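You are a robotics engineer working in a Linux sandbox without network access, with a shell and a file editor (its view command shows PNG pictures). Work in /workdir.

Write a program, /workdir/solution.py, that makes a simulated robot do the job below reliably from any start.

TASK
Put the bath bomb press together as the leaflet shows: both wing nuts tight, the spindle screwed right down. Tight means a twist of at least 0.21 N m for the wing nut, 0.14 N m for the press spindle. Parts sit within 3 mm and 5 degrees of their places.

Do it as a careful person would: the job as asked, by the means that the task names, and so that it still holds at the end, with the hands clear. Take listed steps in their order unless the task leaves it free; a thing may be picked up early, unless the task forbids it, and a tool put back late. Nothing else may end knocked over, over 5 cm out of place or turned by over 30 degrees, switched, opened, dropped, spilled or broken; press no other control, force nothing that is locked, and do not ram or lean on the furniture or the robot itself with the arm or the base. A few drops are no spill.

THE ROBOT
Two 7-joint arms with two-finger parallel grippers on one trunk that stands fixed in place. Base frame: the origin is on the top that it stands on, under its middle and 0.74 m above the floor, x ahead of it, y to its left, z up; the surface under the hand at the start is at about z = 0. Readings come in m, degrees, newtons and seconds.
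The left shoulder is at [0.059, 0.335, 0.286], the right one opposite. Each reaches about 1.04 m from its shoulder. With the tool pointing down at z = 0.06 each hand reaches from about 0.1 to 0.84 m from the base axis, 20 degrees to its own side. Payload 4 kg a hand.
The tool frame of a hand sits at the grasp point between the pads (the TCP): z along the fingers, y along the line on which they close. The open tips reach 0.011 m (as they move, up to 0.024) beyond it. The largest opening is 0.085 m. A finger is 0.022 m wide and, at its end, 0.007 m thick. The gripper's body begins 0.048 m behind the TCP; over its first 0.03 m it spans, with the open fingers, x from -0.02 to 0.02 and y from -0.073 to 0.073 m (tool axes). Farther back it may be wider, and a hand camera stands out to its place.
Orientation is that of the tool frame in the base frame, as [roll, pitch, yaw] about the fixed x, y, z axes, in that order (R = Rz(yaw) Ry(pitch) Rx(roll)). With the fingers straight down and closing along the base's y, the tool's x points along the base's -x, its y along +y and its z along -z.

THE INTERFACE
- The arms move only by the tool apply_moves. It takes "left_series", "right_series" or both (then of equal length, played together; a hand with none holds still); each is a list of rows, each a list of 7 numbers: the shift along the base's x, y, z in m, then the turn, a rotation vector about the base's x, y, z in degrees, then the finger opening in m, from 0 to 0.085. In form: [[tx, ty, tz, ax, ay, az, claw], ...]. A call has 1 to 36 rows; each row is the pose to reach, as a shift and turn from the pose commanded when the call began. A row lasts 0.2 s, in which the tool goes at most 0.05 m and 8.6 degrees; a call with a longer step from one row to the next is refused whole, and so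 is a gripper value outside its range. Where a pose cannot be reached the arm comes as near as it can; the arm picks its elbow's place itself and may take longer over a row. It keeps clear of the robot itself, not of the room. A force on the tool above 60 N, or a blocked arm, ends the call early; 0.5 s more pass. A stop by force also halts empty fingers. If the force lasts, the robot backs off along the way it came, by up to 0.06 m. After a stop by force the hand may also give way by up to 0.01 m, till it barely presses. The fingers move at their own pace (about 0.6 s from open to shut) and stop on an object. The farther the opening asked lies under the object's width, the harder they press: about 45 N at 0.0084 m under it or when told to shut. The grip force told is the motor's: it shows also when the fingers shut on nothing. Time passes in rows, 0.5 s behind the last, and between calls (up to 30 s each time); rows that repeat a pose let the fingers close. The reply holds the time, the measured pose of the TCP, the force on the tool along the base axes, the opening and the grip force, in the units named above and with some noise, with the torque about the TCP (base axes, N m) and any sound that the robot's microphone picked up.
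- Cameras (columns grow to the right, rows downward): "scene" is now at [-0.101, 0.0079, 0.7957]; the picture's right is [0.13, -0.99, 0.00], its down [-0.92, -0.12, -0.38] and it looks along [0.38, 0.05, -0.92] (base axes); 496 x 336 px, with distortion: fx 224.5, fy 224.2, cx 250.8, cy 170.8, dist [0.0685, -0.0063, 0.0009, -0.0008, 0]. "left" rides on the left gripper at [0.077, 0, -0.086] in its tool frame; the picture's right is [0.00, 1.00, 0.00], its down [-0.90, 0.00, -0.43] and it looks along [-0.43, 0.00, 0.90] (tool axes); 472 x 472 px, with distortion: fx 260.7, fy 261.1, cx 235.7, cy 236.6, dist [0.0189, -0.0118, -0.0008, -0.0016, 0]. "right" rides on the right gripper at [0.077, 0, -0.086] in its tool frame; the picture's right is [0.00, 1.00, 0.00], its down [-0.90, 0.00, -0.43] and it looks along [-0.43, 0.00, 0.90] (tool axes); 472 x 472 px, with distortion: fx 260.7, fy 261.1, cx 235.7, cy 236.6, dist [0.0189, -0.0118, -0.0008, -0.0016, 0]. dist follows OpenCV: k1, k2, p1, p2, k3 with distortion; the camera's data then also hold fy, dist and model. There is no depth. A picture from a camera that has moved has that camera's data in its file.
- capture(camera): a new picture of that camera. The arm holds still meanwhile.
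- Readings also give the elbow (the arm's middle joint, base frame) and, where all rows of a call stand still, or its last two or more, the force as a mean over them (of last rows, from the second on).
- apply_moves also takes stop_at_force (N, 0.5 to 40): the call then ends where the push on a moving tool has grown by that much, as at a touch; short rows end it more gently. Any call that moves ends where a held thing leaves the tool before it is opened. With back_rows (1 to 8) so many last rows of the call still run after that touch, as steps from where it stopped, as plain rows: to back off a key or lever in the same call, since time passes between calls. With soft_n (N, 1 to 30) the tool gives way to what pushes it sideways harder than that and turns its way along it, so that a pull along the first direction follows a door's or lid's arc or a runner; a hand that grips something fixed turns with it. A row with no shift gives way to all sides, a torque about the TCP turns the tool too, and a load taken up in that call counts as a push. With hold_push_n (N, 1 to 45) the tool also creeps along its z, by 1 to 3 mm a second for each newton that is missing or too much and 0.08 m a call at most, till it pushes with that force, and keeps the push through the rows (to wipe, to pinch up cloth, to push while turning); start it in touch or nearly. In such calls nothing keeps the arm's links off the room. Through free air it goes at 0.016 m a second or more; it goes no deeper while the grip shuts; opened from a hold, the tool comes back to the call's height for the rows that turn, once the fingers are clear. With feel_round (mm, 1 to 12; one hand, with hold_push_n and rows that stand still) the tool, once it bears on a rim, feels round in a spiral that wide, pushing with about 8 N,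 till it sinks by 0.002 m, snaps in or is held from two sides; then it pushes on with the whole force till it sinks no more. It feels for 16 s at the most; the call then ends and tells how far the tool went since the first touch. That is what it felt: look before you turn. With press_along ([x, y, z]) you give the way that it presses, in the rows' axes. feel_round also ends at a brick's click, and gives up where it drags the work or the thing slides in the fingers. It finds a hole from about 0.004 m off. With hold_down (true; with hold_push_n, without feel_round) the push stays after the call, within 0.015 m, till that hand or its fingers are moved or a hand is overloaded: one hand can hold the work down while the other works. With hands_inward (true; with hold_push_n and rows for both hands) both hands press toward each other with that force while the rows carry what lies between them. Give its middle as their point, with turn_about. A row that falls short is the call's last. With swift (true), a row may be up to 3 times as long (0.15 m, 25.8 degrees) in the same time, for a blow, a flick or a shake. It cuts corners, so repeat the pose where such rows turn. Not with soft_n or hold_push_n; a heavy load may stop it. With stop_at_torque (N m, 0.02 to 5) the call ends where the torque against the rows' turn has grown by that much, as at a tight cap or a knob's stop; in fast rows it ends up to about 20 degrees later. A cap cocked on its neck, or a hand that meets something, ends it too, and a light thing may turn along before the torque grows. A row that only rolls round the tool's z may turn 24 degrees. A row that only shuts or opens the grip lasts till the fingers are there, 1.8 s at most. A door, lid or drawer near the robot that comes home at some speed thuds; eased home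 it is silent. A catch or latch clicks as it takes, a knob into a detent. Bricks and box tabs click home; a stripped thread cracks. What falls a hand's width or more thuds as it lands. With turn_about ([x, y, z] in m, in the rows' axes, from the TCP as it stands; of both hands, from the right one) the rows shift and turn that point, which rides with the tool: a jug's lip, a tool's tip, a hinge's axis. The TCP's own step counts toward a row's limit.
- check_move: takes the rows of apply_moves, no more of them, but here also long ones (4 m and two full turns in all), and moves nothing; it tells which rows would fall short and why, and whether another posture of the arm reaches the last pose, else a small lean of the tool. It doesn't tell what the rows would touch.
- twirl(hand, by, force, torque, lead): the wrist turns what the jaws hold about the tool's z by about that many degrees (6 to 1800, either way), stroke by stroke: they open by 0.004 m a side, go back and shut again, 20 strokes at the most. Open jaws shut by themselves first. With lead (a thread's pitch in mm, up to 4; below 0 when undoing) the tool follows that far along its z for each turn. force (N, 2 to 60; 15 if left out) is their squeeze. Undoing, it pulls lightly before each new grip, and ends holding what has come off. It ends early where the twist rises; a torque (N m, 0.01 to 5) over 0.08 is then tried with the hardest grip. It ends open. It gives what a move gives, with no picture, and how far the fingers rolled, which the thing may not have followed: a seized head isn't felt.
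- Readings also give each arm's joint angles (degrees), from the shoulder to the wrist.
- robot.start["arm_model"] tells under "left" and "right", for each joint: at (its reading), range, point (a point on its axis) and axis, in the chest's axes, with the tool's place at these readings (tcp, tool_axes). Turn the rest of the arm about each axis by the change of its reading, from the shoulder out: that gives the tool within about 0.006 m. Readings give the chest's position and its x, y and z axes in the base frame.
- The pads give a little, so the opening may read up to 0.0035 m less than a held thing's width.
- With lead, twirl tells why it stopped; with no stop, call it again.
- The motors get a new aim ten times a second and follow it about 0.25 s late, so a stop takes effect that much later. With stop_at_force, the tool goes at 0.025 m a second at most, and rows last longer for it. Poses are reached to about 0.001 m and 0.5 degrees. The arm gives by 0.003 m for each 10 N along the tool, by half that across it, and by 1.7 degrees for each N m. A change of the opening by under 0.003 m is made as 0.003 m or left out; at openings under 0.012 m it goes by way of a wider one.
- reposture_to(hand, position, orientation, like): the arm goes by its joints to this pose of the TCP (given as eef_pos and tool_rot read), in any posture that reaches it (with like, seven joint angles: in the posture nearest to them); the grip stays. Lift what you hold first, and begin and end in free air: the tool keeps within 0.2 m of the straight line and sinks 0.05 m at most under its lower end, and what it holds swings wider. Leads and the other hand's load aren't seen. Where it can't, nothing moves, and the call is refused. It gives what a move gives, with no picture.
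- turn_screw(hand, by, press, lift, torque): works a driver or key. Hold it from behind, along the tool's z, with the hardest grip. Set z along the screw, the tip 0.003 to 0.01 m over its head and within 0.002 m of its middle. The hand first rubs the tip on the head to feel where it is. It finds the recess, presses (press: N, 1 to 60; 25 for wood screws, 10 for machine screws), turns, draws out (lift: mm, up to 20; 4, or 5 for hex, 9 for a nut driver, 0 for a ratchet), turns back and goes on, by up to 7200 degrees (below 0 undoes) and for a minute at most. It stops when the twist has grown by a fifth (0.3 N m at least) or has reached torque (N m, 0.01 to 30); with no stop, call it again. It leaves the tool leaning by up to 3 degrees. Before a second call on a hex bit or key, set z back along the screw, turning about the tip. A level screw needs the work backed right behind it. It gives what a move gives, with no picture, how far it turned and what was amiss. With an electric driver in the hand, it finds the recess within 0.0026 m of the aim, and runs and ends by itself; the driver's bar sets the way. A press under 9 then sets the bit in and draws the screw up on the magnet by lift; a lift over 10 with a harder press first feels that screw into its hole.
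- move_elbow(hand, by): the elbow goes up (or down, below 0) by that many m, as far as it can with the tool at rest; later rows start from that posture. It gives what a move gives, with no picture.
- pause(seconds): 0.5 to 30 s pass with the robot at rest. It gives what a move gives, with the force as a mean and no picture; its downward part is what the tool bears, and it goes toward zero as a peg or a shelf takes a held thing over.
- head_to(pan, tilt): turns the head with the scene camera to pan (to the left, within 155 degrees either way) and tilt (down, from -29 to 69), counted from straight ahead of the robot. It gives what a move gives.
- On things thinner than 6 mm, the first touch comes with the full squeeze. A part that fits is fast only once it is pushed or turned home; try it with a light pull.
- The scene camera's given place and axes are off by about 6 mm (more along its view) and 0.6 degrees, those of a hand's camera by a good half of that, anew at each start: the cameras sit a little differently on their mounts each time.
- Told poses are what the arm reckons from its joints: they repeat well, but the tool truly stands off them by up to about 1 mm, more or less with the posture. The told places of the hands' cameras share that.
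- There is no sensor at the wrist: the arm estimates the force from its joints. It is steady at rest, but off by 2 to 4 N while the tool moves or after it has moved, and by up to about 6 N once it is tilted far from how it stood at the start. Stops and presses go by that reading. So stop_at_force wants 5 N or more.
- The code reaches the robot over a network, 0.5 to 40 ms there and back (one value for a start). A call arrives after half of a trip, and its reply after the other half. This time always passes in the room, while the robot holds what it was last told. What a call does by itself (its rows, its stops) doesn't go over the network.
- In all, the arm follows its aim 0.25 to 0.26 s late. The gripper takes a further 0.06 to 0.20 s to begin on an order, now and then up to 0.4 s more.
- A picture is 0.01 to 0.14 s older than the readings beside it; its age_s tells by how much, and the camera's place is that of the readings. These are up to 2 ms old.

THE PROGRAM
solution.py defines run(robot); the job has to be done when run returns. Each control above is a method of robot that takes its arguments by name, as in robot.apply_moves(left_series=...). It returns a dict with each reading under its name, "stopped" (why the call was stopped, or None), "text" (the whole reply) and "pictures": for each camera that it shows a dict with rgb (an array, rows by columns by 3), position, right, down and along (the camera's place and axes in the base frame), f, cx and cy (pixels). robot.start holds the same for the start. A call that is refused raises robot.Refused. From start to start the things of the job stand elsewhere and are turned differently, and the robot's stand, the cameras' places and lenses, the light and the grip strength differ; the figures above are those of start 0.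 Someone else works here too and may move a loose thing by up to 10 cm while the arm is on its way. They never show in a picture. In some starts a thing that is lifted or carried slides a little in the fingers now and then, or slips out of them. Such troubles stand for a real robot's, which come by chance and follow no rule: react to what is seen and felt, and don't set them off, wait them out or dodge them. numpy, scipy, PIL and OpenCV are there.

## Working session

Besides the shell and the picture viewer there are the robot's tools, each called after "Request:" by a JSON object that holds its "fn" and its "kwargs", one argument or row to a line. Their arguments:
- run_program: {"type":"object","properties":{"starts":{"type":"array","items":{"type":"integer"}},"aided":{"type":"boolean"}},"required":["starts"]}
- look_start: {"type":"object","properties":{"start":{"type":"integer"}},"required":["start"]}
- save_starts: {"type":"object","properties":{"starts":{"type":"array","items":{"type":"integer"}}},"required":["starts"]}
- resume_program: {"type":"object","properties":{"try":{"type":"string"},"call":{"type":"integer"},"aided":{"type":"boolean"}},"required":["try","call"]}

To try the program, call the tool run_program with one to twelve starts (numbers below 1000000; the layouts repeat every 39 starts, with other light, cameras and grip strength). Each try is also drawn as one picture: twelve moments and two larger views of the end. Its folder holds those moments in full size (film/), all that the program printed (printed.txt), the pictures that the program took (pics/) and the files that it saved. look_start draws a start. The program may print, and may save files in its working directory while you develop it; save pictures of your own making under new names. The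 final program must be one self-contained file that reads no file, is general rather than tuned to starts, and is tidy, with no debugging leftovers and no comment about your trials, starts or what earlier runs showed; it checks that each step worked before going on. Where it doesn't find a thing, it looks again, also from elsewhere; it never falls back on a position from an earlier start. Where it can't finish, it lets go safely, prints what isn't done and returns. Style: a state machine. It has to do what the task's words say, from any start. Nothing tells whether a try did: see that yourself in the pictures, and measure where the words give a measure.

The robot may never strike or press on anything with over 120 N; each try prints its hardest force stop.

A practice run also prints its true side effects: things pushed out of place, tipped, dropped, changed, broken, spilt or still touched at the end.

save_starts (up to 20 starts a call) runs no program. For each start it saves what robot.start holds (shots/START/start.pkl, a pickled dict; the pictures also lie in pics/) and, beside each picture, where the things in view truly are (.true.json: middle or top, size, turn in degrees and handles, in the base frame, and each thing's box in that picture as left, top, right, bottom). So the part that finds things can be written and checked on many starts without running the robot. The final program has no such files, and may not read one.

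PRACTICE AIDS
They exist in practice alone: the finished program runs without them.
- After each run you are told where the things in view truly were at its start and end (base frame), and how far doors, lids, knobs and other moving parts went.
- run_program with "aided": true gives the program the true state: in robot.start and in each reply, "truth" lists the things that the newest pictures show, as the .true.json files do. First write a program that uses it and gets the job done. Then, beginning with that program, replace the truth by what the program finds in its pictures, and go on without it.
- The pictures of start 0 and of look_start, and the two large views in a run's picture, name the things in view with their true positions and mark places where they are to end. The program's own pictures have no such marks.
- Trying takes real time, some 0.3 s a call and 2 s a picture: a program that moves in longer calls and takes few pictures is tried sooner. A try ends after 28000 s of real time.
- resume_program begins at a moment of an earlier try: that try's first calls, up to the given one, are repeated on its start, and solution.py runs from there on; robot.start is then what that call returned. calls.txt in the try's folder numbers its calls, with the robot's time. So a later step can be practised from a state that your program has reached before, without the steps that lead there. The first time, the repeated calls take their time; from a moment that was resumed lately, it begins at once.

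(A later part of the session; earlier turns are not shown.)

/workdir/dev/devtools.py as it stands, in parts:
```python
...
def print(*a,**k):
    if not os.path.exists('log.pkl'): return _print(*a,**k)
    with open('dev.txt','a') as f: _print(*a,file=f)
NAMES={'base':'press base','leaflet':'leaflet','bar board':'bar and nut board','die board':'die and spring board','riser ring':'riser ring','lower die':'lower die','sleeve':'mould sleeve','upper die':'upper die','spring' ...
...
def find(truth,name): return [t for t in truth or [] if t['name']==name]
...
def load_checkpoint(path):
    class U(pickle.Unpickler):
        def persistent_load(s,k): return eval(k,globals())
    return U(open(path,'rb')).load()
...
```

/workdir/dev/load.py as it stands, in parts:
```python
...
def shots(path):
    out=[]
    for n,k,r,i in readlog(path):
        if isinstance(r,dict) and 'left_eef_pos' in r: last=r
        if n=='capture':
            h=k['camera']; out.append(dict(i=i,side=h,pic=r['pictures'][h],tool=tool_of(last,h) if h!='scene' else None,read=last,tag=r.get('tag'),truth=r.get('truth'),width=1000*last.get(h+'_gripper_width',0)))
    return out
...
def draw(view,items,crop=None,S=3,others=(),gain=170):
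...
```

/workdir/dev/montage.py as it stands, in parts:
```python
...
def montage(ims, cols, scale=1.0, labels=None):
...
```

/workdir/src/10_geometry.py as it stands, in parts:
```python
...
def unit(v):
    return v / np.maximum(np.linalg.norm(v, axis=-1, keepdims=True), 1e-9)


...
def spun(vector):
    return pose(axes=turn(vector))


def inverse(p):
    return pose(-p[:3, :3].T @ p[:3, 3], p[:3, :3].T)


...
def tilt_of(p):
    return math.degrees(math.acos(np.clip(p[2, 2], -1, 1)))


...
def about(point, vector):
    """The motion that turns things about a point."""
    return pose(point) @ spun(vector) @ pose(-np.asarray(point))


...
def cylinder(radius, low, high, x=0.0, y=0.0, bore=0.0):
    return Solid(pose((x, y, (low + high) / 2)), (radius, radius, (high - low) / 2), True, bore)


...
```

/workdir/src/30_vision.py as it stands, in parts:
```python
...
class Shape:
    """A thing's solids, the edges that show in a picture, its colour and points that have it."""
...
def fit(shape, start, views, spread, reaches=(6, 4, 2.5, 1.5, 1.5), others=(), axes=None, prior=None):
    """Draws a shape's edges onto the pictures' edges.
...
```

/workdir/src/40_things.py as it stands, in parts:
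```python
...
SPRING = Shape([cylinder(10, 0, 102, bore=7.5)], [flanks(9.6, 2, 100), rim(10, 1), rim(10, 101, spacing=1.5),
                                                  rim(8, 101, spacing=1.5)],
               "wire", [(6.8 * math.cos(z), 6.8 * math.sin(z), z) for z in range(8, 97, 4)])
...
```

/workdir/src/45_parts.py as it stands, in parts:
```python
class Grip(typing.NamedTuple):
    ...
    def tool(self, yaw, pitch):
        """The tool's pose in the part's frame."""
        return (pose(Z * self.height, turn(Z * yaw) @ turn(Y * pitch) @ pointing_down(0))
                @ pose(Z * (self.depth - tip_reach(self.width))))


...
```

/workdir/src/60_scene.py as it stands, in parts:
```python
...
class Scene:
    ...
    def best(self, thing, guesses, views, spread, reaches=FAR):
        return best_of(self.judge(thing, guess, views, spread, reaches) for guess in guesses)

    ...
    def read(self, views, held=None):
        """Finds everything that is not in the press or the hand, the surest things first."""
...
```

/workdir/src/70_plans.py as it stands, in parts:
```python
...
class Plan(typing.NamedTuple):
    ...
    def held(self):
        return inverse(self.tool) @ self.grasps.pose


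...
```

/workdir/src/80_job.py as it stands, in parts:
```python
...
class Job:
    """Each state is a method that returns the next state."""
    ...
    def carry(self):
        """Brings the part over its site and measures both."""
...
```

```bash
cd /workdir && cat dev/montage.py; ls runs/020_start16/fits | sed -n 22,42p | tr '\n' ' '; echo; ls runs/020_start1/fits | sed -n 22,42p | tr '\n' ' '; echo;  ls runs/020_start2/fits | sed -n 22,45p | tr '\n' ' '; cat dev/load.py | head -60
```

```text
import sys, cv2, numpy as np
def montage(ims, cols, scale=1.0, labels=None):
    ims=[cv2.resize(i,None,fx=scale,fy=scale,interpolation=cv2.INTER_CUBIC if scale>1 else cv2.INTER_AREA) if scale!=1 else i.copy() for i in ims]
    h=max(i.shape[0] for i in ims); w=max(i.shape[1] for i in ims)
    rows=(len(ims)+cols-1)//cols
    out=np.zeros((rows*h,cols*w,3),np.uint8)
    for k,i in enumerate(ims):
        if i.ndim==2: i=cv2.cvtColor(i,cv2.COLOR_GRAY2BGR)
        if labels: cv2.putText(i,str(labels[k]),(3,14),cv2.FONT_HERSHEY_SIMPLEX,0.45,(0,255,255),1)
        out[k//cols*h:k//cols*h+i.shape[0],k%cols*w:k%cols*w+i.shape[1]]=i
    return out
if __name__=='__main__':
    out,cols,scale=sys.argv[1],int(sys.argv[2]),float(sys.argv[3])
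    fs=sys.argv[4:]
    cv2.imwrite(out,montage([cv2.imread(f) for f in fs],cols,scale,[f.split('/')[-1][:-4] for f in fs]))
0134_seen.jpg 0142_seen.jpg 0145_seen.jpg 0153_held.jpg 0156_base.jpg 0156_guide.jpg 0156_held.jpg 0166_base.jpg 0166_seen.jpg 0174_seen.jpg 0177_seen.jpg 0185_held.jpg 0188_base.jpg 0188_held.jpg 0203_base.jpg 0203_seen.jpg 0209_seen.jpg 0218_seen.jpg 0223_seen.jpg 0231_held.jpg 0234_base.jpg 
0135_seen.jpg 0143_seen.jpg 0146_seen.jpg 0154_held.jpg 0157_base.jpg 0157_guide.jpg 0157_held.jpg 0167_base.jpg 0167_seen.jpg 0175_seen.jpg 0178_seen.jpg 0186_held.jpg 0189_base.jpg 0189_held.jpg 0203_base.jpg 0203_seen.jpg 0211_seen.jpg 0214_seen.jpg 0223_held.jpg 0226_base.jpg 0226_held.jpg 
0137_seen.jpg 0143_seen.jpg 0146_seen.jpg 0201_seen.jpg 0204_seen.jpg 0212_held.jpg 0215_base.jpg 0215_guide.jpg 0215_held.jpg 0226_base.jpg 0226_seen.jpg 0234_seen.jpg 0237_seen.jpg 0245_held.jpg 0248_base.jpg 0248_held.jpg 0261_held.jpg 0264_base.jpg 0264_held.jpg 0278_base.jpg 0278_seen.jpg 0284_seen.jpg 0287_seen.jpg 0295_held.jpg import glob,sys,pickle,time
sys.path.insert(0,'/workdir/dev')
from montage import montage
for _f in sorted(glob.glob('/workdir/src/*.py')): exec(compile(open(_f).read(),_f,'exec'),globals())
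np.set_printoptions(precision=2,suppress=True,linewidth=200)
import fingers as FG
from scipy.optimize import least_squares
A_=np.arcsin(0.43)
MOUNT0=pose([77,0,-86.5],np.array([[0,1,0],[-np.cos(A_),0,-np.sin(A_)],[-np.sin(A_),0,np.cos(A_)]]).T)
def tool_of(r,h): return pose(1000*np.array(r[h+'_eef_pos']),Rotation.from_euler('xyz',r[h+'_tool_rot'],degrees=True).as_matrix())
def readlog(path):
    f=open(path,'rb'); L=[]
    try:
        while True: L.append(pickle.load(f))
    except (EOFError,pickle.UnpicklingError): pass
    return [(*e,i) for i,e in enumerate(L[0])] if isinstance(L[0],list) else L
def shots(path):
    out=[]
    for n,k,r,i in readlog(path):
        if isinstance(r,dict) and 'left_eef_pos' in r: last=r
        if n=='capture':
            h=k['camera']; out.append(dict(i=i,side=h,pic=r['pictures'][h],tool=tool_of(last,h) if h!='scene' else None,read=last,tag=r.get('tag'),truth=r.get('truth'),width=1000*last.get(h+'_gripper_width',0)))
    return out
def tpose(t): 
    R=turn(Z*t['yaw']); return pose(1000*np.array(t['centre'])-Z*500*t['size'][2],R)
def draw(view,items,crop=None,S=3,others=(),gain=170):
    im=np.clip(view.rgb[:,:,::-1]*gain,0,255).astype(np.uint8)
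    pts=[view.project(sh.outline(p,view,others)[0]) for sh,p in items]
    x0=y0=0
    if crop:
        a=np.concatenate(pts) if sum(map(len,pts)) else view.project(items[0][1][:3,3])[None]
        c=(a.min(0)+a.max(0))/2; x0,y0=np.clip(c-crop/2,0,view.size-crop).astype(int); im=im[y0:y0+crop,x0:x0+crop]
    im=cv2.resize(im,None,fx=S,fy=S,interpolation=cv2.INTER_CUBIC)
    for k,q in enumerate(pts):
        for u in q: cv2.circle(im,tuple(np.round(((u-[x0,y0]+.5)*S-.5)*8).astype(int)),7,[(0,0,255),(0,255,0),(255,0,255),(255,0,0)][k%4],-1,cv2.LINE_AA,3)
    return im
def hand_view(pic,tool,mount,width=85,white=None):
    return View(pic,tool@mount,white_of(pic) if white is None else white,[s.at(tool) for s in finger_solids(width)+BODY_SOLIDS[:2]])
def old_views(names,side,run='005_start0'):
    ds=[pickle.load(open(f'/workdir/runs/{run}/{n}.pkl','rb')) for n in names]
    m,g=true_mount([d['pic'] for d in ds],MOUNT0)
    w=np.median([white_of(d['pic']) for d in ds],0)
    return [hand_view(d['pic'],told_camera(d['pic'])@inverse(MOUNT0),m,85,w) for d in ds],ds[0]['truth']
def pfit(make,par,P,views,free,spread,reaches=(4,3,2,1.5,1.5),others=(),mountfree=False):
    """fit pose + named shape parameters"""
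    par=dict(par); P0=P.copy(); par0=dict(par)
    for reach in reaches:
        J=[];O=[];C=[]
        for v in views:
            sh=make(**par); 
            def allp(sh,P):
                pts,tg=carry(P,sh.edges[:,:3]),sh.edges[:,3:6]@P[:3,:3].T; r=sh.edges[:,6:]
                tw=v.eye-pts; tw-=tg*(tw*tg).sum(1,keepdims=True); ln=np.abs(r)/np.maximum(np.linalg.norm(tw,axis=1,keepdims=True),1e-6)
                pts=pts+np.abs(r)*np.minimum(ln,1)*unit(tw); pts+=r*np.sqrt(np.maximum(1-ln**2,0))*np.cross(tg,unit(tw)); return pts,tg
            pts,tg=allp(sh,P); vis=sh.outline(P,v,others)[0]
            if not len(vis): continue
            m=np.array([(np.abs(vis-q).sum(1)<1e-6).any() for q in pts])
            px,n=v.across(pts[m],tg[m]); off,cl=v.edge_near(px,n,reach,sh.hue)
            cols=[pixel_rates(v,pts[m],n,P[:3,3])]
            for k in free:
```

```bash
cd /workdir && cat src/30_vision.py
```

```text
# ---------------------------------------------------------------- pictures and model fitting

def ramp(value, low, high):
    return np.clip((value - low) / (high - low), 0, 1)


def sample(image, pixels):
    """The image's values at the pixels, between pixel centres too."""
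    flat = pixels.reshape(-1, 2).astype(np.float32)
    count = len(flat)
    flat = np.resize(flat, (count // 1024 + 1, 1024, 2))
    values = cv2.remap(image, flat, None, cv2.INTER_LINEAR, borderMode=cv2.BORDER_REPLICATE)
    return values.reshape(-1, *image.shape[2:])[:count].reshape(*pixels.shape[:-1], *image.shape[2:])


def told_camera(picture):
    return pose(1000 * np.array(picture["position"]),
                np.array([picture["right"], picture["down"], picture["along"]]).T)


def white_of(picture):
    """The colour of the bare table, which fills most of the picture's middle."""
    height, width = picture["rgb"].shape[:2]
    pixels = picture["rgb"][height // 6:height * 5 // 6, width // 6:width * 5 // 6]
    pixels = pixels.reshape(-1, 3).astype(float) + 1
    pixels = pixels[pixels.sum(1) > np.median(pixels.sum(1))]
    tints = pixels / pixels.sum(1, keepdims=True)
    plain = np.abs(tints - np.median(tints, 0)).sum(1)
    return np.median(pixels[plain <= np.median(plain)], 0)


def hue_map(rgb, name):
    red, green, blue = cv2.split(cv2.GaussianBlur(rgb, (0, 0), 0.6))
    light = (red + green + blue) / 3
    warm = (red - blue) / (red + blue + 0.06)
    golden = (green - blue) / (green + blue + 0.05)
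    grey = ramp(np.abs(warm), 0.24, 0.12)
    if name == "teal":
        return ramp((green + blue - 2 * red) / (green + blue + 2 * red + 0.12), 0.08, 0.2)
    if name == "yellow":
        return ramp(golden, 0.28, 0.4) * ramp(warm, 0.2, 0.3)
    if name == "brass":
        around = cv2.medianBlur((255 * np.clip(golden, 0.1, 0.24)).astype(np.uint8), 41) / np.float32(255)
        return ramp(golden - around, 0.04, 0.14) * ramp(warm, 0.15, 0.25)
    if name == "wood":
        return ramp(warm, 0.10, 0.18) * ramp(golden, 0.42, 0.32)
    if name == "dark":
        return grey * ramp(light, 0.52, 0.38)
    if name == "wire":
        speckle = np.sqrt(np.abs(cv2.cornerMinEigenVal(rgb.mean(-1), 7))) / (light + 0.2)
        return ramp(np.abs(warm), 0.3, 0.18) * ramp(speckle, 0.008, 0.025)
    return grey * ramp(light, 0.15, 0.3)


class View:
    """A white-balanced picture with its camera's pose and the solids that block it."""

    def __init__(self, picture, camera, white, blinds=()):
        self.camera, self.eye, self.blinds = camera, camera[:3, 3], list(blinds)
        self.focal = np.array([picture["f"], picture.get("fy", picture["f"])])
        self.centre = np.array([picture["cx"], picture["cy"]])
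        self.lens = np.array(picture.get("dist", np.zeros(5)), float)
        self.hues = {}
        self.size = np.array(picture["rgb"].shape[1::-1])
        self.rgb = cv2.GaussianBlur((picture["rgb"] / white).astype(np.float32), (0, 0), 0.6)

    def moved(self, motion):
        """The same view in another frame."""
        other = copy.copy(self)
        other.camera = motion @ self.camera
        other.eye, other.blinds = other.camera[:3, 3], [solid.at(motion) for solid in self.blinds]
        return other

    def project(self, points):
        local = (points - self.eye) @ self.camera[:3, :3]
        depth = np.maximum(local[..., 2], 1.0)
        u, v = (np.clip(local[..., k] / depth, -1.6, 1.6) for k in (0, 1))
        k1, k2, p1, p2 = self.lens[:4]
        square = u * u + v * v
        gain = 1 + square * (k1 + k2 * square)
        return np.stack([u * gain + 2 * p1 * u * v + p2 * (square + 2 * u * u),
                         v * gain + 2 * p2 * u * v + p1 * (square + 2 * v * v)], -1) * self.focal + self.centre

    def within(self, pixels, border=3):
        return ((pixels > border) & (pixels < self.size - 1 - border)).all(-1)

    def unblocked(self):
        """A mask of the pixels that the blinds leave free."""
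        mask = np.ones(self.size[::-1], np.uint8)
        for solid in self.blinds:
            cv2.fillConvexPoly(mask, cv2.convexHull(self.project(solid.skin(15)).astype(np.int32)), 0)
        return cv2.erode(mask, np.ones((7, 7)))

    def free(self, pixels):
        return self.within(pixels) & (sample(self.unblocked, pixels) > 0)

    def across(self, points, tangents):
        """The pixels of edge points and the picture's directions across the edges there."""
        pixels = self.project(points)
        along = unit(self.project(points + 0.2 * tangents) - pixels)
        return pixels, np.stack([along[..., 1], -along[..., 0]], -1)

    def hue(self, name):
        """How much each pixel looks like a kind of surface, from 0 to 1."""
        if name not in self.hues:
            self.hues[name] = hue_map(self.rgb, name)
        return self.hues[name]

    def edge_near(self, pixels, normals, reach, hue):
        """For each pixel the offset along its normal to the likeliest edge, and that edge's clarity."""
        offsets = np.arange(-reach - 2, reach + 2.01, 0.5)
        lines = pixels[:, None] + normals[:, None] * offsets[:, None]
        side = normals[:, None, ::-1] * [1, -1]
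        profile = sum(sample(self.rgb, lines + k * side) for k in (-1, 0, 1)) / 3
        slope = np.linalg.norm(profile[:, 3:-1] - profile[:, 1:-3], axis=-1)
        clarity = slope[:, 2:-2] / (profile[:, 4:-4].mean(-1) + 0.25)
        merit = np.sqrt(clarity) * np.exp(-0.5 * (offsets[4:-4] / reach) ** 2)
        if hue in ("teal", "yellow", "brass", "dark"):
            member = sample(self.hue(hue), lines)
            merit *= 0.4 + np.abs(member[:, 8:] - member[:, :-8])
        merit *= (slope[:, 2:-2] >= slope[:, 1:-3]) & (slope[:, 2:-2] > slope[:, 3:-1])
        rows, best = np.arange(len(pixels)), merit.argmax(1)
        a, b, c = (slope[rows, best + k] for k in (1, 2, 3))
        offset = offsets[best + 4] + np.clip(0.25 * (a - c) / np.minimum(a - 2 * b + c, -1e-6), -0.5, 0.5)
        return offset, np.where(merit[rows, best] > 0, ramp(clarity[rows, best], 0.04, 0.14), 0)


# An edge sample is a row of seven: point, tangent and a radius. With a radius, the point
# lies on a cylinder's axis and stands for its outline on one side, as a camera sees it.

def stroke(corners, spacing=4.0):
    rows = []
    for a, b in itertools.pairwise(np.asarray(corners, float)):
        count = max(1, round(np.linalg.norm(b - a) / spacing))
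        rows += [[*(a + (b - a) * (k + 0.5) / count), *unit(b - a), 0] for k in range(count)]
    return np.array(rows)


def rim(radius, z, x=0.0, y=0.0, spacing=3.0):
    points = circle(radius, z, max(14, round(6.3 * radius / spacing)))
    return np.c_[points + [x, y, 0], cross(Z, points) / radius, np.zeros(len(points))]


def flanks(radius, low, high, x=0.0, y=0.0, spacing=3.0):
    axis = stroke([(x, y, low), (x, y, high)], spacing)[:, :6]
    return np.concatenate([np.c_[axis, np.full(len(axis), side * radius)] for side in (-1, 1)])


def oblong(half_x, half_y, z, x=0.0, y=0.0, spacing=5.0):
    signs = [(-1, -1), (1, -1), (1, 1), (-1, 1), (-1, -1)]
    return stroke([(x + a * half_x, y + b * half_y, z) for a, b in signs], spacing)


class Shape:
    """A thing's solids, the edges that show in a picture, its colour and points that have it."""

    def __init__(self, solids, edges, hue=None, marks=()):
        self.solids, self.edges = solids, np.concatenate(edges)
        self.hue, self.marks = hue, np.array(marks, float)

    def at(self, p):
        return [solid.at(p) for solid in self.solids]

    def skin(self):
        return np.concatenate([solid.skin(np.clip(solid.half.max() / 4, 2, 6)) for solid in self.solids])

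    def middle(self):
        bounds = np.array([solid.bounds for solid in self.solids])
        return (bounds[:, :3].min(0) + bounds[:, 3:].max(0)) / 2

    def radius(self):
        return np.linalg.norm(self.skin - self.middle, axis=1).max()

    def plan(self, p, most=60):
        """Points and tangents of the level edges that show from above."""
        points, tangents = carry(p, self.edges[:, :3]), self.edges[:, 3:6] @ p[:3, :3].T
        points += self.edges[:, 6:] * unit(cross(tangents, Z))
        seen = np.abs(tangents[:, 2]) < 0.6
        for solid in self.at(p):
            seen[seen] = solid.distance(points[seen] + 3 * Z) > 0.3
        keep = np.unique(np.linspace(0, seen.sum() - 1, most).astype(int))
        return points[seen][keep], tangents[seen][keep]

    def colour_match(self, p, views, others=()):
        """How well the views show the shape's hue at its marks."""
        marks, values = carry(p, self.marks), [np.zeros(1)]
        for view in views:
            seen = view.free(view.project(marks))
            for solid in others:
                seen[seen] = ~solid.hides(marks[seen], view.eye)
            values.append(sample(view.hue(self.hue), view.project(marks))[seen])
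        return float(np.concatenate(values).mean())

    def outline(self, p, view, others=()):
        """Points and tangents of the edges that the view shows of the shape at pose p."""
        points, tangents = carry(p, self.edges[:, :3]), self.edges[:, 3:6] @ p[:3, :3].T
        radius = self.edges[:, 6:]
        toward = view.eye - points
        toward -= tangents * (toward * tangents).sum(1, keepdims=True)
        lean = np.abs(radius) / np.maximum(np.linalg.norm(toward, axis=1, keepdims=True), 1e-6)
        points = points + np.abs(radius) * np.minimum(lean, 1) * unit(toward)
        points += radius * np.sqrt(np.maximum(1 - lean ** 2, 0)) * cross(tangents, unit(toward))
        seen = (lean[:, 0] < 0.7) & view.within(view.project(points))
        seen &= np.linalg.norm(cross(tangents, unit(view.eye - points)), axis=1) > 0.2
        for solids, slack in ((self.at(p), 0.35), (view.blinds, -1.0), (others, 0.35)):
            for solid in solids:
                seen[seen] = ~solid.hides(points[seen], view.eye, slack)
        return points[seen], tangents[seen]


class Fit(typing.NamedTuple):
    pose: np.ndarray
    support: float
    count: int


def pixel_rates(view, points, normals, centre):
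    """How the points' pixels move along the normals with a shift and a turn about the centre."""
    pixels = view.project(points)
    shift = np.stack([((view.project(points + 0.1 * axis) - pixels) * normals).sum(1) / 0.1
                      for axis in (X, Y, Z)], 1)
    return np.c_[shift, np.radians(cross(points - centre, shift))]


def fit(shape, start, views, spread, reaches=(6, 4, 2.5, 1.5, 1.5), others=(), axes=None, prior=None):
    """Draws a shape's edges onto the pictures' edges.

    spread tells how far the pose may stray from the prior: three shifts and three turns,
    along the given axes. The fit's support is the share of the edges that were found.
    """
    prior = start if prior is None else prior
    frame = np.kron(np.eye(2), np.eye(3) if axes is None else axes)
    stiffness = frame @ np.diag(1 / np.square(spread)) @ frame.T
    p, support, count = start, 0.0, 0
    for reach in reaches:
        rates, offsets, clarity = [], [], []
        for view in views:
            points, tangents = shape.outline(p, view, others)
            if len(points):
                pixels, normals = view.across(points, tangents)
                offset, clear = view.edge_near(pixels, normals, reach, shape.hue)
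                rates.append(pixel_rates(view, points, normals, p[:3, 3]))
                offsets.append(offset)
                clarity.append(clear)
        if not rates:
            return Fit(p, 0.0, 0)
        rates, offsets, clarity = map(np.concatenate, (rates, offsets, clarity))
        strayed = np.r_[p[:3, 3] - prior[:3, 3], turn_of(p[:3, :3] @ prior[:3, :3].T)]
        change = np.zeros(6)
        for scale in (reach, reach / 2, reach / 3, reach / 3):
            weights = clarity / (1 + ((offsets - rates @ change) / scale) ** 2) / scale ** 2 / 4
            change = np.linalg.solve(rates.T @ (weights[:, None] * rates) + stiffness,
                                     rates.T @ (weights * offsets) - stiffness @ strayed)
        p = pose(p[:3, 3] + change[:3], turn(change[3:]) @ p[:3, :3])
        support = float(np.mean(clarity * np.exp(-0.5 * ((offsets - rates @ change) / 0.6) ** 2)))
        count = len(offsets)
    return Fit(p, support, count)
```

```bash
cd /workdir && python3 dev/montage.py /tmp/m.png 4 1.15 runs/020_start16/fits/{0185,0188,0231,0234}_held.jpg runs/020_start1/fits/{0186,0189,0223,0226}_held.jpg runs/020_start2/fits/{0245,0248,0261,0264}_held.jpg
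```

```text
(no output)
```

View /tmp/m.png

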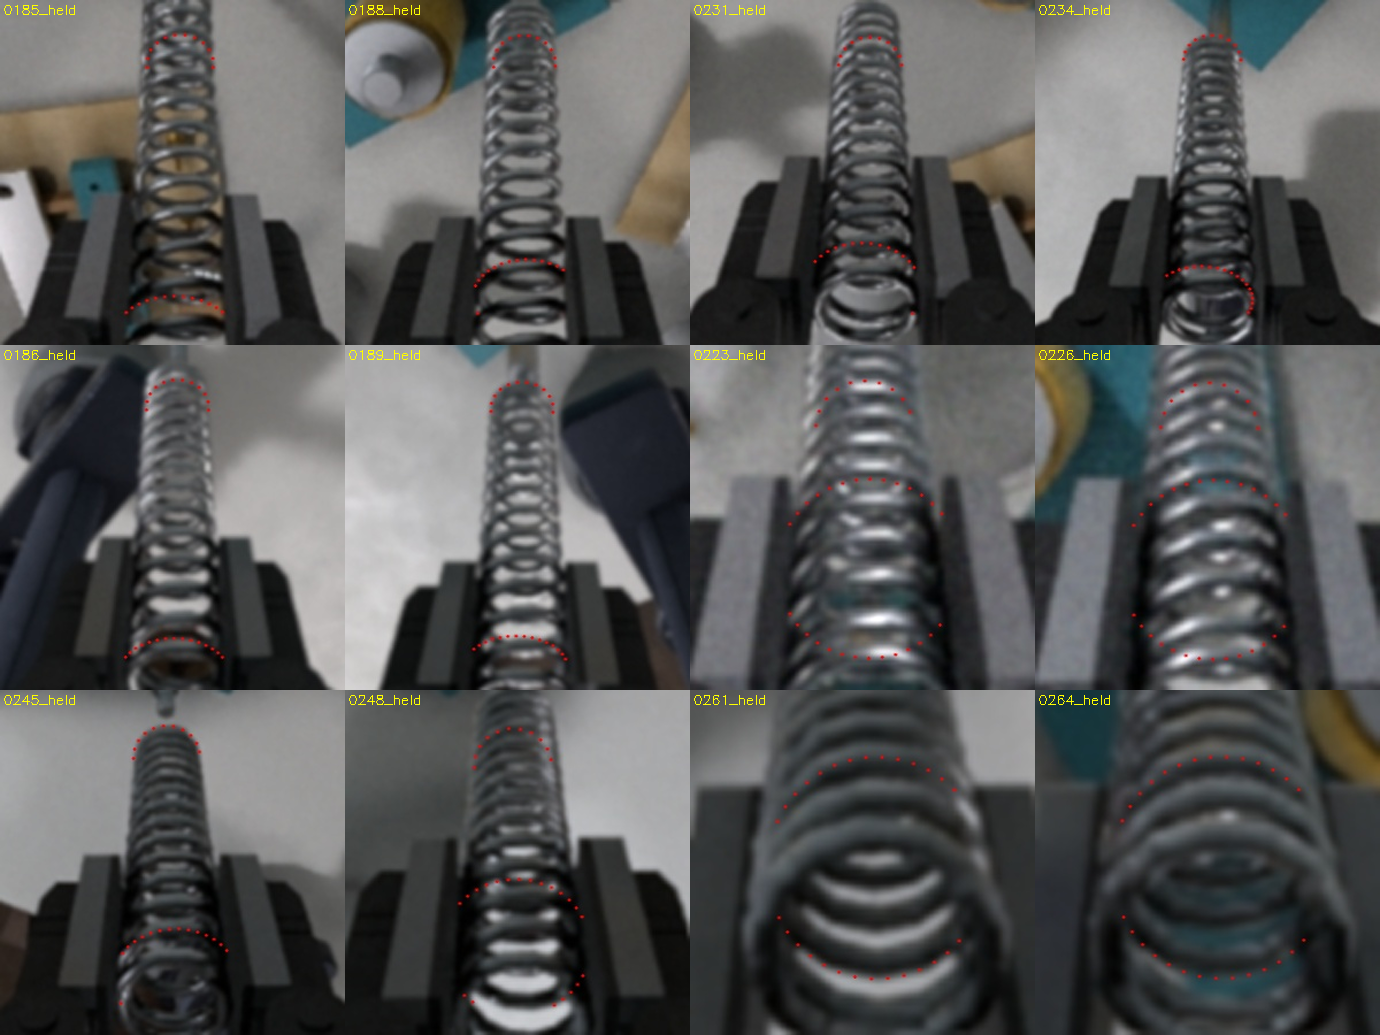

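```bash
cd /workdir && cat > /tmp/v1.py <<'E'
exec(open('/workdir/dev/load.py').read())
ims=[]
for run,ids in (('020_start16',(185,188)),('020_start2',(245,)),('020_start1',(186,))):
    for s in shots(f'runs/{run}/log.pkl'):
        if s['i'] in ids:
            im=s['pic']['rgb'][:,:,::-1]; ims.append(cv2.resize(im[170:440,190:290],None,fx=3.4,fy=3.4,interpolation=cv2.INTER_CUBIC))
cv2.imwrite('/tmp/m.png',np.hstack(ims))
E
python3 /tmp/v1.py
```

```text
(no output)
```

View /tmp/m.png

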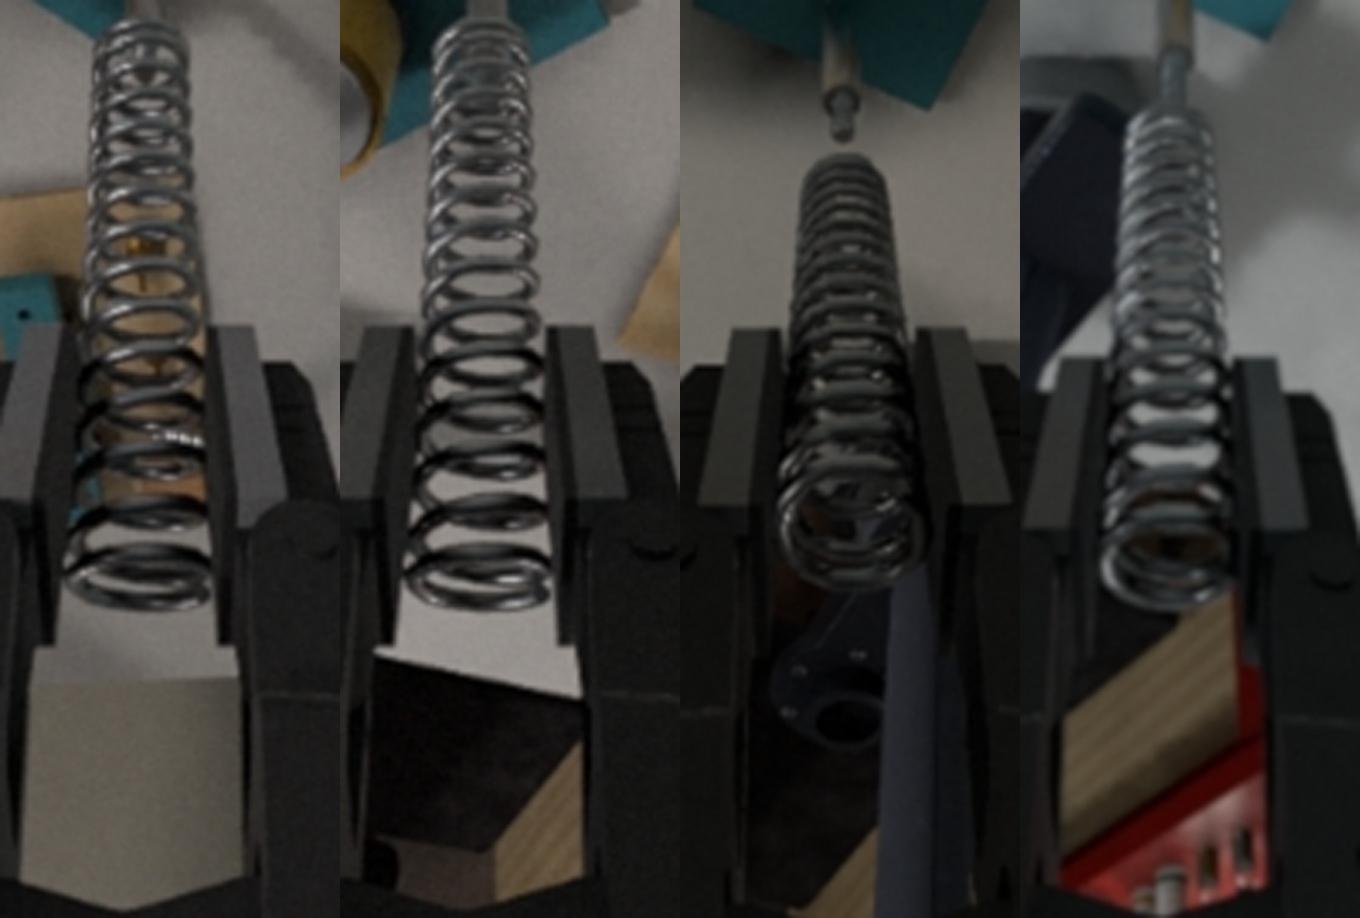

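```bash
cd /workdir && cat > /tmp/v1.py <<'E'
exec(open('/workdir/dev/load.py').read())
ims=[];lab=[]
for run,ids in (('020_start2',(245,248,261,264,295,298,392,396)),('020_start1',(223,226)),('020_start16',(231,234))):
    for s in shots(f'runs/{run}/log.pkl'):
        if s['i'] in ids:
            im=s['pic']['rgb'][:,:,::-1]; ims.append(np.clip(im[170:400,195:285]*1.5,0,255).astype(np.uint8)); lab.append(s['i'])
cv2.imwrite('/tmp/m.png',montage(ims,6,2.2,lab))
E
python3 /tmp/v1.py
```

```text
(no output)
```

View /tmp/m.png

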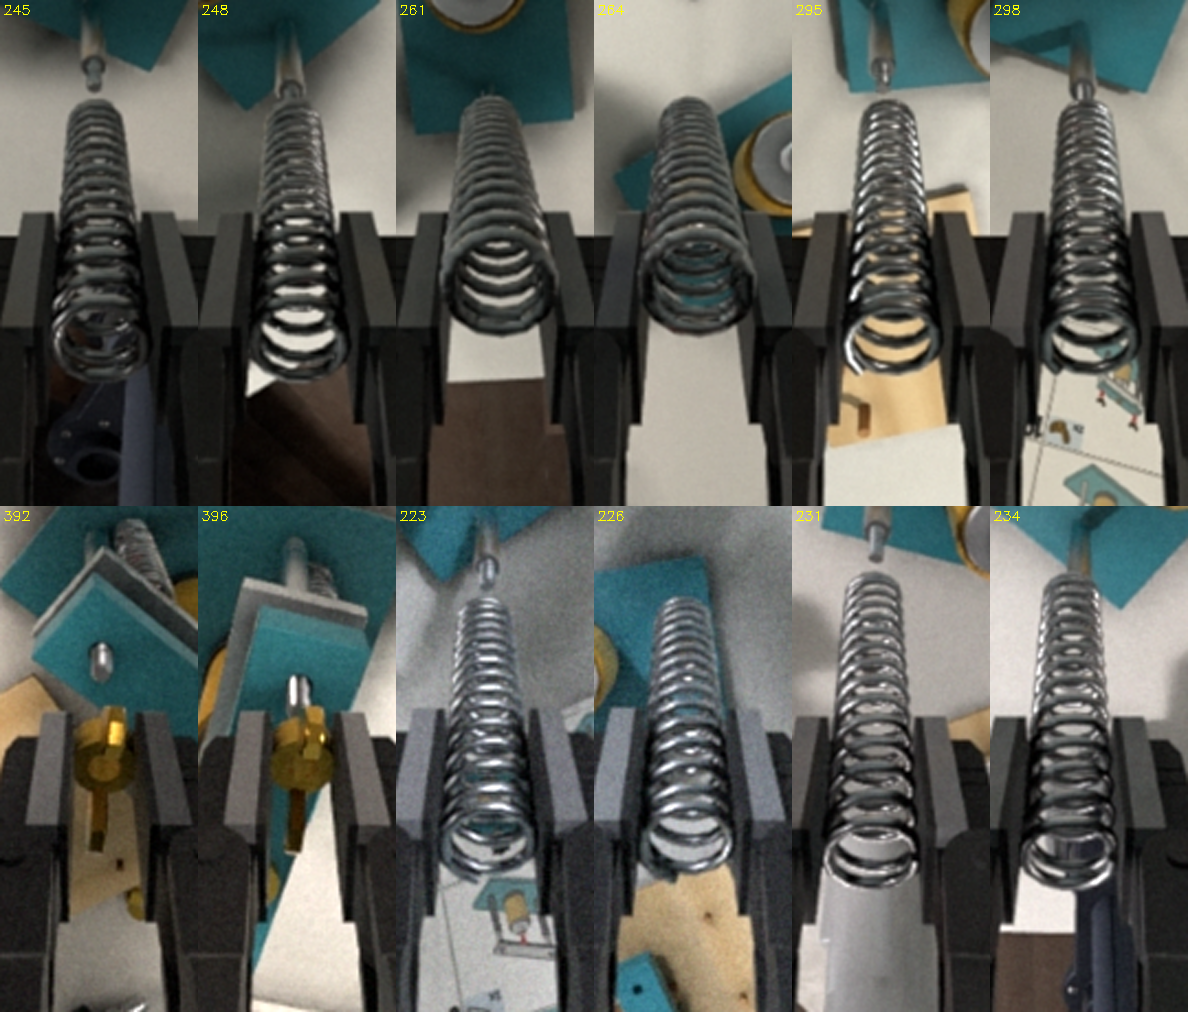

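```bash
cd /workdir && cat > /tmp/v2.py <<'E'
exec(open('/workdir/dev/load.py').read())
import os
for d in sorted(glob.glob('runs/01[1-9]*')+glob.glob('runs/02*')):
    if not os.path.exists(d+'/log.pkl'): continue
    o=[];prev=None
    for s in shots(d+'/log.pkl'):
        if s['side']=='scene' or not s['truth'] or s['read'][s['side']+'_grasp_force']<8: prev=None; continue
        T=min(s['truth'],key=lambda t:np.linalg.norm(1000*np.array(t['centre'])-s['tool'][:3,3]))
        c=carry(inverse(s['tool']),1000*np.array(T['centre']))
        if prev and prev[0]==T['name']:
            dd=c-prev[1]
            if np.abs(dd).max()>1.2: o.append(f"{s['i']} {T['name'][-6:]} d{dd.round(1)} tilt {prev[2]}->{T['tilt']}")
            else: o.append('.')
        prev=(T['name'],c,T['tilt'])
    if o: print(d[5:],' '.join(o))
print(T)
E
python3 /tmp/v2.py
```

```text
011_start0 64 s base d[ -1.7  -1.  -22.2] tilt 0->0 .
011_start1 .
011_start16 60 s base d[  0.1  -0.1 -21.4] tilt 0->0
015_start0 89 s base d[ -0.4  -0.3 -21.9] tilt 0->0 . . .
015_start1 . . . . . .
015_start16 55 s base d[  0.3   0.1 -22. ] tilt 0->0 . . . . . . .
015_start5 . .
018_start16 . 435 ng nut d[ 8.6 -4.  -0.8] tilt 0->0
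019_start0 .
019_start13 198 pindle d[ 0.2 -1.3 -0.5] tilt 0->0
019_start17 .
019_start19 218 pindle d[-0.2  2.   0.6] tilt 11->13
019_start2 .
019_start3 255 pindle d[-0.3 -1.2 -0.5] tilt 2->2
019_start7 .
020_start1 . . . . . . . .
020_start16 56 s base d[ -0.2   0.2 -21.8] tilt 0->0 . . . . . . .
020_start2 56 s base d[  0.8  -0.  -20.1] tilt 0->0 . . . 261 spring d[ 9.4 -0.8 -4.7] tilt 2->4 . . . 362 ss bar d[-0.9  1.3 -0.1] tilt 0->0 .
{'name': 'wing nut', 'centre': [0.178, 0.136, 0.191], 'size': [0.033, 0.014, 0.02], 'yaw': -170.0, 'tilt': 0, 'foot_top_z': [0.182, 0.201]}
```

```bash
cd /workdir && sed -n 60,99p dev/load.py; cat dev/looks.py; cat src/34_search.py
```

```text
            for k in free:
                s2=make(**{**par,k:par[k]+.01})
                if len(s2.edges)!=len(sh.edges): s2=make(**{**par,k:par[k]-.01}); d=-.01
                else: d=.01
                cols.append((((v.project(allp(s2,P)[0][m])-px)*n).sum(1)/d)[:,None])
            J.append(np.hstack(cols));O.append(off);C.append(cl)
        J,O,C=map(np.concatenate,(J,O,C)); K=np.diag(1/np.r_[spread,[2]*len(free)]**2); ch=np.zeros(J.shape[1])
        st=np.r_[P[:3,3]-P0[:3,3],turn_of(P[:3,:3]@P0[:3,:3].T),[par[k]-par0[k] for k in free]]
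        for sc in (reach,reach/2,reach/3,reach/3):
            w=C/(1+((O-J@ch)/sc)**2)/sc**2/4
            ch=np.linalg.solve(J.T@(w[:,None]*J)+K,J.T@(w*O)-K@st)
        P=pose(P[:3,3]+ch[:3],turn(ch[3:6])@P[:3,:3])
        for k,c in zip(free,ch[6:]): par[k]+=c
    print({k:round(float(par[k]),2) for k in free},P[:3,3],round(yaw_of(P),1),round(tilt_of(P),1),'sup',np.mean(C*np.exp(-.5*((O-J@ch)/.6)**2)).round(2),len(O))
    return P,par
import json
def sv(k,run='008'):
    S=shots(f'/workdir/runs/{run}_start{k}/log.pkl'); V=[]
    for h in('left','right'):
        ss=[s for s in S if s['side']==h][:3 if run=='008' else 4]
        m,g=true_mount([s['pic'] for s in ss],MOUNT0); w=np.median([white_of(s['pic']) for s in ss],0)
        V+=[hand_view(s['pic'],s['tool'],m,85,w) for s in ss]
    T={}
    for s in S:
        for t in s['truth'] or []:
            if not any(np.allclose(t['centre'],u['centre'],atol=.003) for u in T.get(t['name'],[])): T.setdefault(t['name'],[]).append(t)
    return V,T
def ortho(V,c,ax,ay,hx,hy,S,grid=10):
    u,w=np.meshgrid(np.arange(-hx,hx,1/S),np.arange(hy,-hy,-1/S)); P=c+u[...,None]*ax+w[...,None]*ay
    acc=0;n=1e-6
    for v in V:
        px=v.project(P); ok=v.within(px)&(px[...,1]<285); acc=acc+sample(v.rgb,px)*ok[...,None]; n=n+ok[...,None]
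    im=np.clip((acc/n)[:,:,::-1]*190,0,255).astype(np.uint8).copy()
    for a in np.arange(-hx//grid*grid,hx+1,grid):
        for b in np.arange(-hy//grid*grid,hy+1,grid):
            cv2.circle(im,(int((a+hx)*S),int((hy-b)*S)),2 if a%50==0 and b%50==0 else 1,(0,0,255) if a%50==0 and b%50==0 else (255,0,0),-1)
    return im
def d(a): return np.array([np.cos(np.radians(a)),np.sin(np.radians(a)),0])

exec(compile(open('/workdir/dev/devtools.py').read(),'/workdir/dev/devtools.py','exec'),globals())
exec(open('/workdir/dev/tplan.py').read().split("if __name__")[0])
RUNS={int(p.split('start')[1]):p for p in sorted(glob.glob('/workdir/runs/009*')+glob.glob('/workdir/runs/010*'))}
def surveyed(k):
    d=RUNS[k]; name,st=load_checkpoint(glob.glob(d+'/cp/*surveyed.pkl')[0]); job=Job.__new__(Job); job.__dict__.update(st)
    S={s['i']:s for s in shots(d+'/log.pkl')}; looks={}; T=[]
    for s in S.values():
        for t in s['truth'] or []:
            if not any(t['name']==u['name'] and np.allclose(t['centre'],u['centre'],atol=.003) for u in T): T.append(t)
    def V(s): return job.rig.arms[s['side']=='right'].view((s['pic'],s['tool'],s['width']))
    for i,ns in pickle.load(open(d+'/looks.pkl','rb')): looks[i]=[V(S[n]) for n in ns]
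    job.survey_views=[V(s) for s in list(S.values())[:8]]
    return job,looks,T
def nearest(T,th,p=None):
    m=carry(th.pose if p is None else p,th.shape.middle); u=min(find(T,NAMES[th.name]),key=lambda u:np.linalg.norm(m-1000*np.array(u['centre']))); return u,m-1000*np.array(u['centre'])
# ---------------------------------------------------------------- searching the table

class Search:
    """What several views show on level planes over a stretch of the table.

    A thing's edges and colour agree between the views only on the planes where they truly lie.
    """

    CELL, LEVEL, BORDER = 2.0, 4.0, 20

    def __init__(self, views, low, high, screens):
        self.views, self.screens = views, screens
        self.corner = np.array(low, float) - self.CELL * self.BORDER
        coarse = np.ceil(((np.array(high) - low) / self.CELL + 2 * self.BORDER) / 4).astype(int)
        self.shape = tuple(4 * coarse)
        steps = [self.corner[k] + self.CELL * (4 * np.arange(coarse[k]) + 1.5) for k in (0, 1)]
        self.lattice = np.stack(np.meshgrid(*steps, [0.0], indexing="ij"), -1)[:, :, 0]
        self.planes = {}

    def plane(self, level, hue):
        """A hue on one plane; for no hue the edges, as a vector at twice their normal's angle."""
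        if (level, hue) not in self.planes:
            total, weights = 0.0, 0.4
            points = self.lattice + Z * level * self.LEVEL
            for view in self.views:
                pixels = view.project(points)
                weight = view.free(pixels) * ramp(unit(view.eye - points)[..., 2], 0.55, 0.85)
                for solid in self.screens:
                    weight[weight > 0] *= ~solid.hides(points[weight > 0], view.eye)
                pixels, weight = (cv2.resize(a.astype(np.float32), self.shape[::-1]) for a in (pixels, weight))
                image = cv2.remap(view.hue(hue) if hue else view.rgb, pixels, None, cv2.INTER_LINEAR)
                total = total + weight * (image if hue else self.edge_field(image))
                weights = weights + weight
            self.planes[level, hue] = np.round(127 * total / weights).astype(np.int8)
        return self.planes[level, hue]

    @staticmethod
    def edge_field(image):
        def mean(a):
            return cv2.transform(a, np.full((1, 3), 1 / 3))

        dx, dy = cv2.Sobel(image, -1, 0, 1, scale=0.25), cv2.Sobel(image, -1, 1, 0, scale=0.25)
        xx, yy, xy = mean(dx * dx), mean(dy * dy), mean(dx * dy)
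        strength = xx + yy + (0.09 * (mean(image) + 0.25)) ** 2
        return np.stack([cv2.GaussianBlur(a / strength, (0, 0), 0.8) for a in (xx - yy, 2 * xy)])

    def gather(self, cells, points, hue):
        """The planes' values under the points, set off from each cell."""
        offsets = np.round(points[:, :2] / self.CELL).astype(int) @ [self.shape[1], 1]
        for offset, height in zip(offsets, points[:, 2]):
            plane = self.plane(round(height / self.LEVEL), hue)
            yield plane.reshape(*plane.shape[:-2], -1).take(cells + offset, axis=-1, mode="clip")

    def likely_cells(self, shape, p):
        """Every other cell round which the shape's hue shows, and some edge."""
        marks = carry(p, shape.marks)
        level = round(marks[:, 2].mean() / self.LEVEL)
        spread = max(2.0, np.abs(marks[:, :2]).mean() / self.CELL)
        coloured = cv2.GaussianBlur(self.plane(level, shape.hue).astype(np.float32), (0, 0), spread)
        busy = cv2.GaussianBlur(np.hypot(*self.plane(level, None).astype(np.float32)), (0, 0), spread)
        likely = np.zeros(self.shape, bool)
        inner = (slice(self.BORDER, -self.BORDER, 2),) * 2
        likely[inner] = ((coloured > 6) & (busy > 4))[inner]
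        return np.flatnonzero(likely)

    def guesses(self, shape, rests, count, taken):
        """The likeliest poses of a shape that rests in one of the ways, outside the taken solids."""
        centre = shape.marks.mean(0)
        rests = [shifted(p, -carry(p, centre) * [1, 1, 0]) for p in rests]
        cells = functools.reduce(np.union1d, (self.likely_cells(shape, p) for p in (rests[0], rests[-1])))
        places = self.corner + self.CELL * np.stack(np.unravel_index(cells, self.shape), 1)
        for solid in taken:
            vacant = solid.distance(np.c_[places, np.full(len(cells), carry(rests[0], centre)[2])]) > 3
            cells, places = cells[vacant], places[vacant]
        best, which = np.zeros(len(cells)), np.zeros(len(cells), int)
        for index, p in enumerate(rests):
            points, tangents = shape.plan(p)
            double = 2 * np.arctan2(tangents[:, 1], tangents[:, 0])
            wanted = -np.stack([np.cos(double), np.sin(double)], 1).astype(np.float32)
            edges = sum(w @ values for w, values in zip(wanted, self.gather(cells, points, None)))
            colour = sum(v.astype(np.float32) for v in self.gather(cells, carry(p, shape.marks), shape.hue))
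            score = np.maximum(edges / len(points) + 10, 0) * colour / len(shape.marks)
            which[score > best] = index
            best = np.maximum(best, score)
        found = []
        while len(found) < count and best.any():
            top = best.argmax()
            found.append(shifted(rests[which[top]], [*places[top], 0]))
            best[np.linalg.norm(places - places[top], axis=1) < 18] = 0
        return found
```

```bash
cd /workdir && cat > dev/runlib.py <<'E'
# dev: views of a finished run, by call number, with the job's checkpoints
exec(open('/workdir/dev/load.py').read())
class Run:
    def __init__(s,name):
        s.d=f'/workdir/runs/{name}'; s.S={x['i']:x for x in shots(s.d+'/log.pkl')}
        s.cps=sorted(glob.glob(s.d+'/cp/*.pkl')); s.last=s.job(s.cps[-1])
    def job(s,path):
        name,st=load_checkpoint(path if '/' in path else s.d+'/cp/'+path); job=Job.__new__(Job); job.__dict__.update(st); return job
    def states(s,step=None,name=None):
        for p in s.cps:
            n,st,nm=os.path.basename(p)[:-4].split('_')
            if (step is None or int(st) in np.atleast_1d(step)) and name in (None,nm): yield int(n),int(st),nm,p
    def view(s,i):
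        x=s.S[i]; return s.last.rig.arms[x['side']=='right'].view((x['pic'],x['tool'],x['width']))
    def shots_of(s,n):
        nxt=min([m for m,_,_,_ in s.states() if m>n],default=9999); return [i for i in s.S if n<i<=nxt]
    def true(s,i,name,near):
        T=find(s.S[i]['truth'],NAMES[name]); 
        return min(T,key=lambda t:np.linalg.norm(1000*np.array(t['centre'])-near)) if T else None
E
cat > /tmp/v3.py <<'E'
exec(open('/workdir/dev/runlib.py').read())
r=Run('020_start16'); v=r.view(185); tool=r.S[185]['tool']; t=r.true(185,'spring',tool[:3,3]); print(t, tool[:3,2])
job=r.job(next(r.states(4,'carry'))[3]); p0=tool@job.held; print(p0[:3,2],carry(p0,SPRING.middle))
def helix(R=8.8,w=1.2,N=15,H=102,hand=1,z0=1.2):
    t=np.linspace(0,1,15*16+1); a=hand*2*np.pi*N*t; P=np.c_[R*np.cos(a),R*np.sin(a),z0+(H-2*z0)*t]; T=unit(np.gradient(P,axis=0))
    return Shape([cylinder(7.4,6,96)],[np.c_[P,T,np.full(len(P),s*w)] for s in(-1,1)])
res=[]
for hand in (1,-1):
  for N in (13,14,15,16):
    sh=helix(N=N,hand=hand); best=[]
    for ph in range(0,360,45):
        for sw in (0,7,-7):
            st=tool@about(Z*15,Y*sw)@job.held@spun(Z*ph)
            f=fit(sh,st,[v],(2,2,2,3,3,25),(2,1.5,1.5,1.5)); best.append((f.support,f.pose))
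    s,p=max(best,key=lambda b:b[0]); print(hand,N,round(s,2),carry(p,Z*51),tilt_of(p)); res.append((s,sh,p))
res.sort(key=lambda x:-x[0])
cv2.imwrite('/tmp/m.png',np.hstack([draw(v,[(sh,p)],200,4.5)[:,300:600] for s,sh,p in res[:4]]))
E
python3 /tmp/v3.py
```

```text
{'name': 'return spring', 'centre': [0.325, -0.055, 0.256], 'size': [0.02, 0.02, 0.102], 'yaw': -18.0, 'tilt': 19, 'foot_top_z': [0.204, 0.308]} [-0.   -0.14 -0.99]
[-0.01  0.01  1.  ] [325.16 -60.57 253.38]
1 13 0.45 [325.16 -61.14 252.32] 0.7386323816222109
1 14 0.47 [325.38 -60.   254.23] 1.1006095557738826
1 15 0.45 [325.17 -60.67 253.33] 0.605170509279098
1 16 0.45 [325.32 -56.81 254.32] 6.63188265574053
-1 13 0.44 [325.33 -56.79 254.07] 6.75550668793927
-1 14 0.45 [325.35 -60.28 253.88] 1.6260101161709146
-1 15 0.44 [325.37 -59.94 253.92] 0.30300184025764465
-1 16 0.46 [325.11 -61.57 251.61] 0.9561227250340459
```

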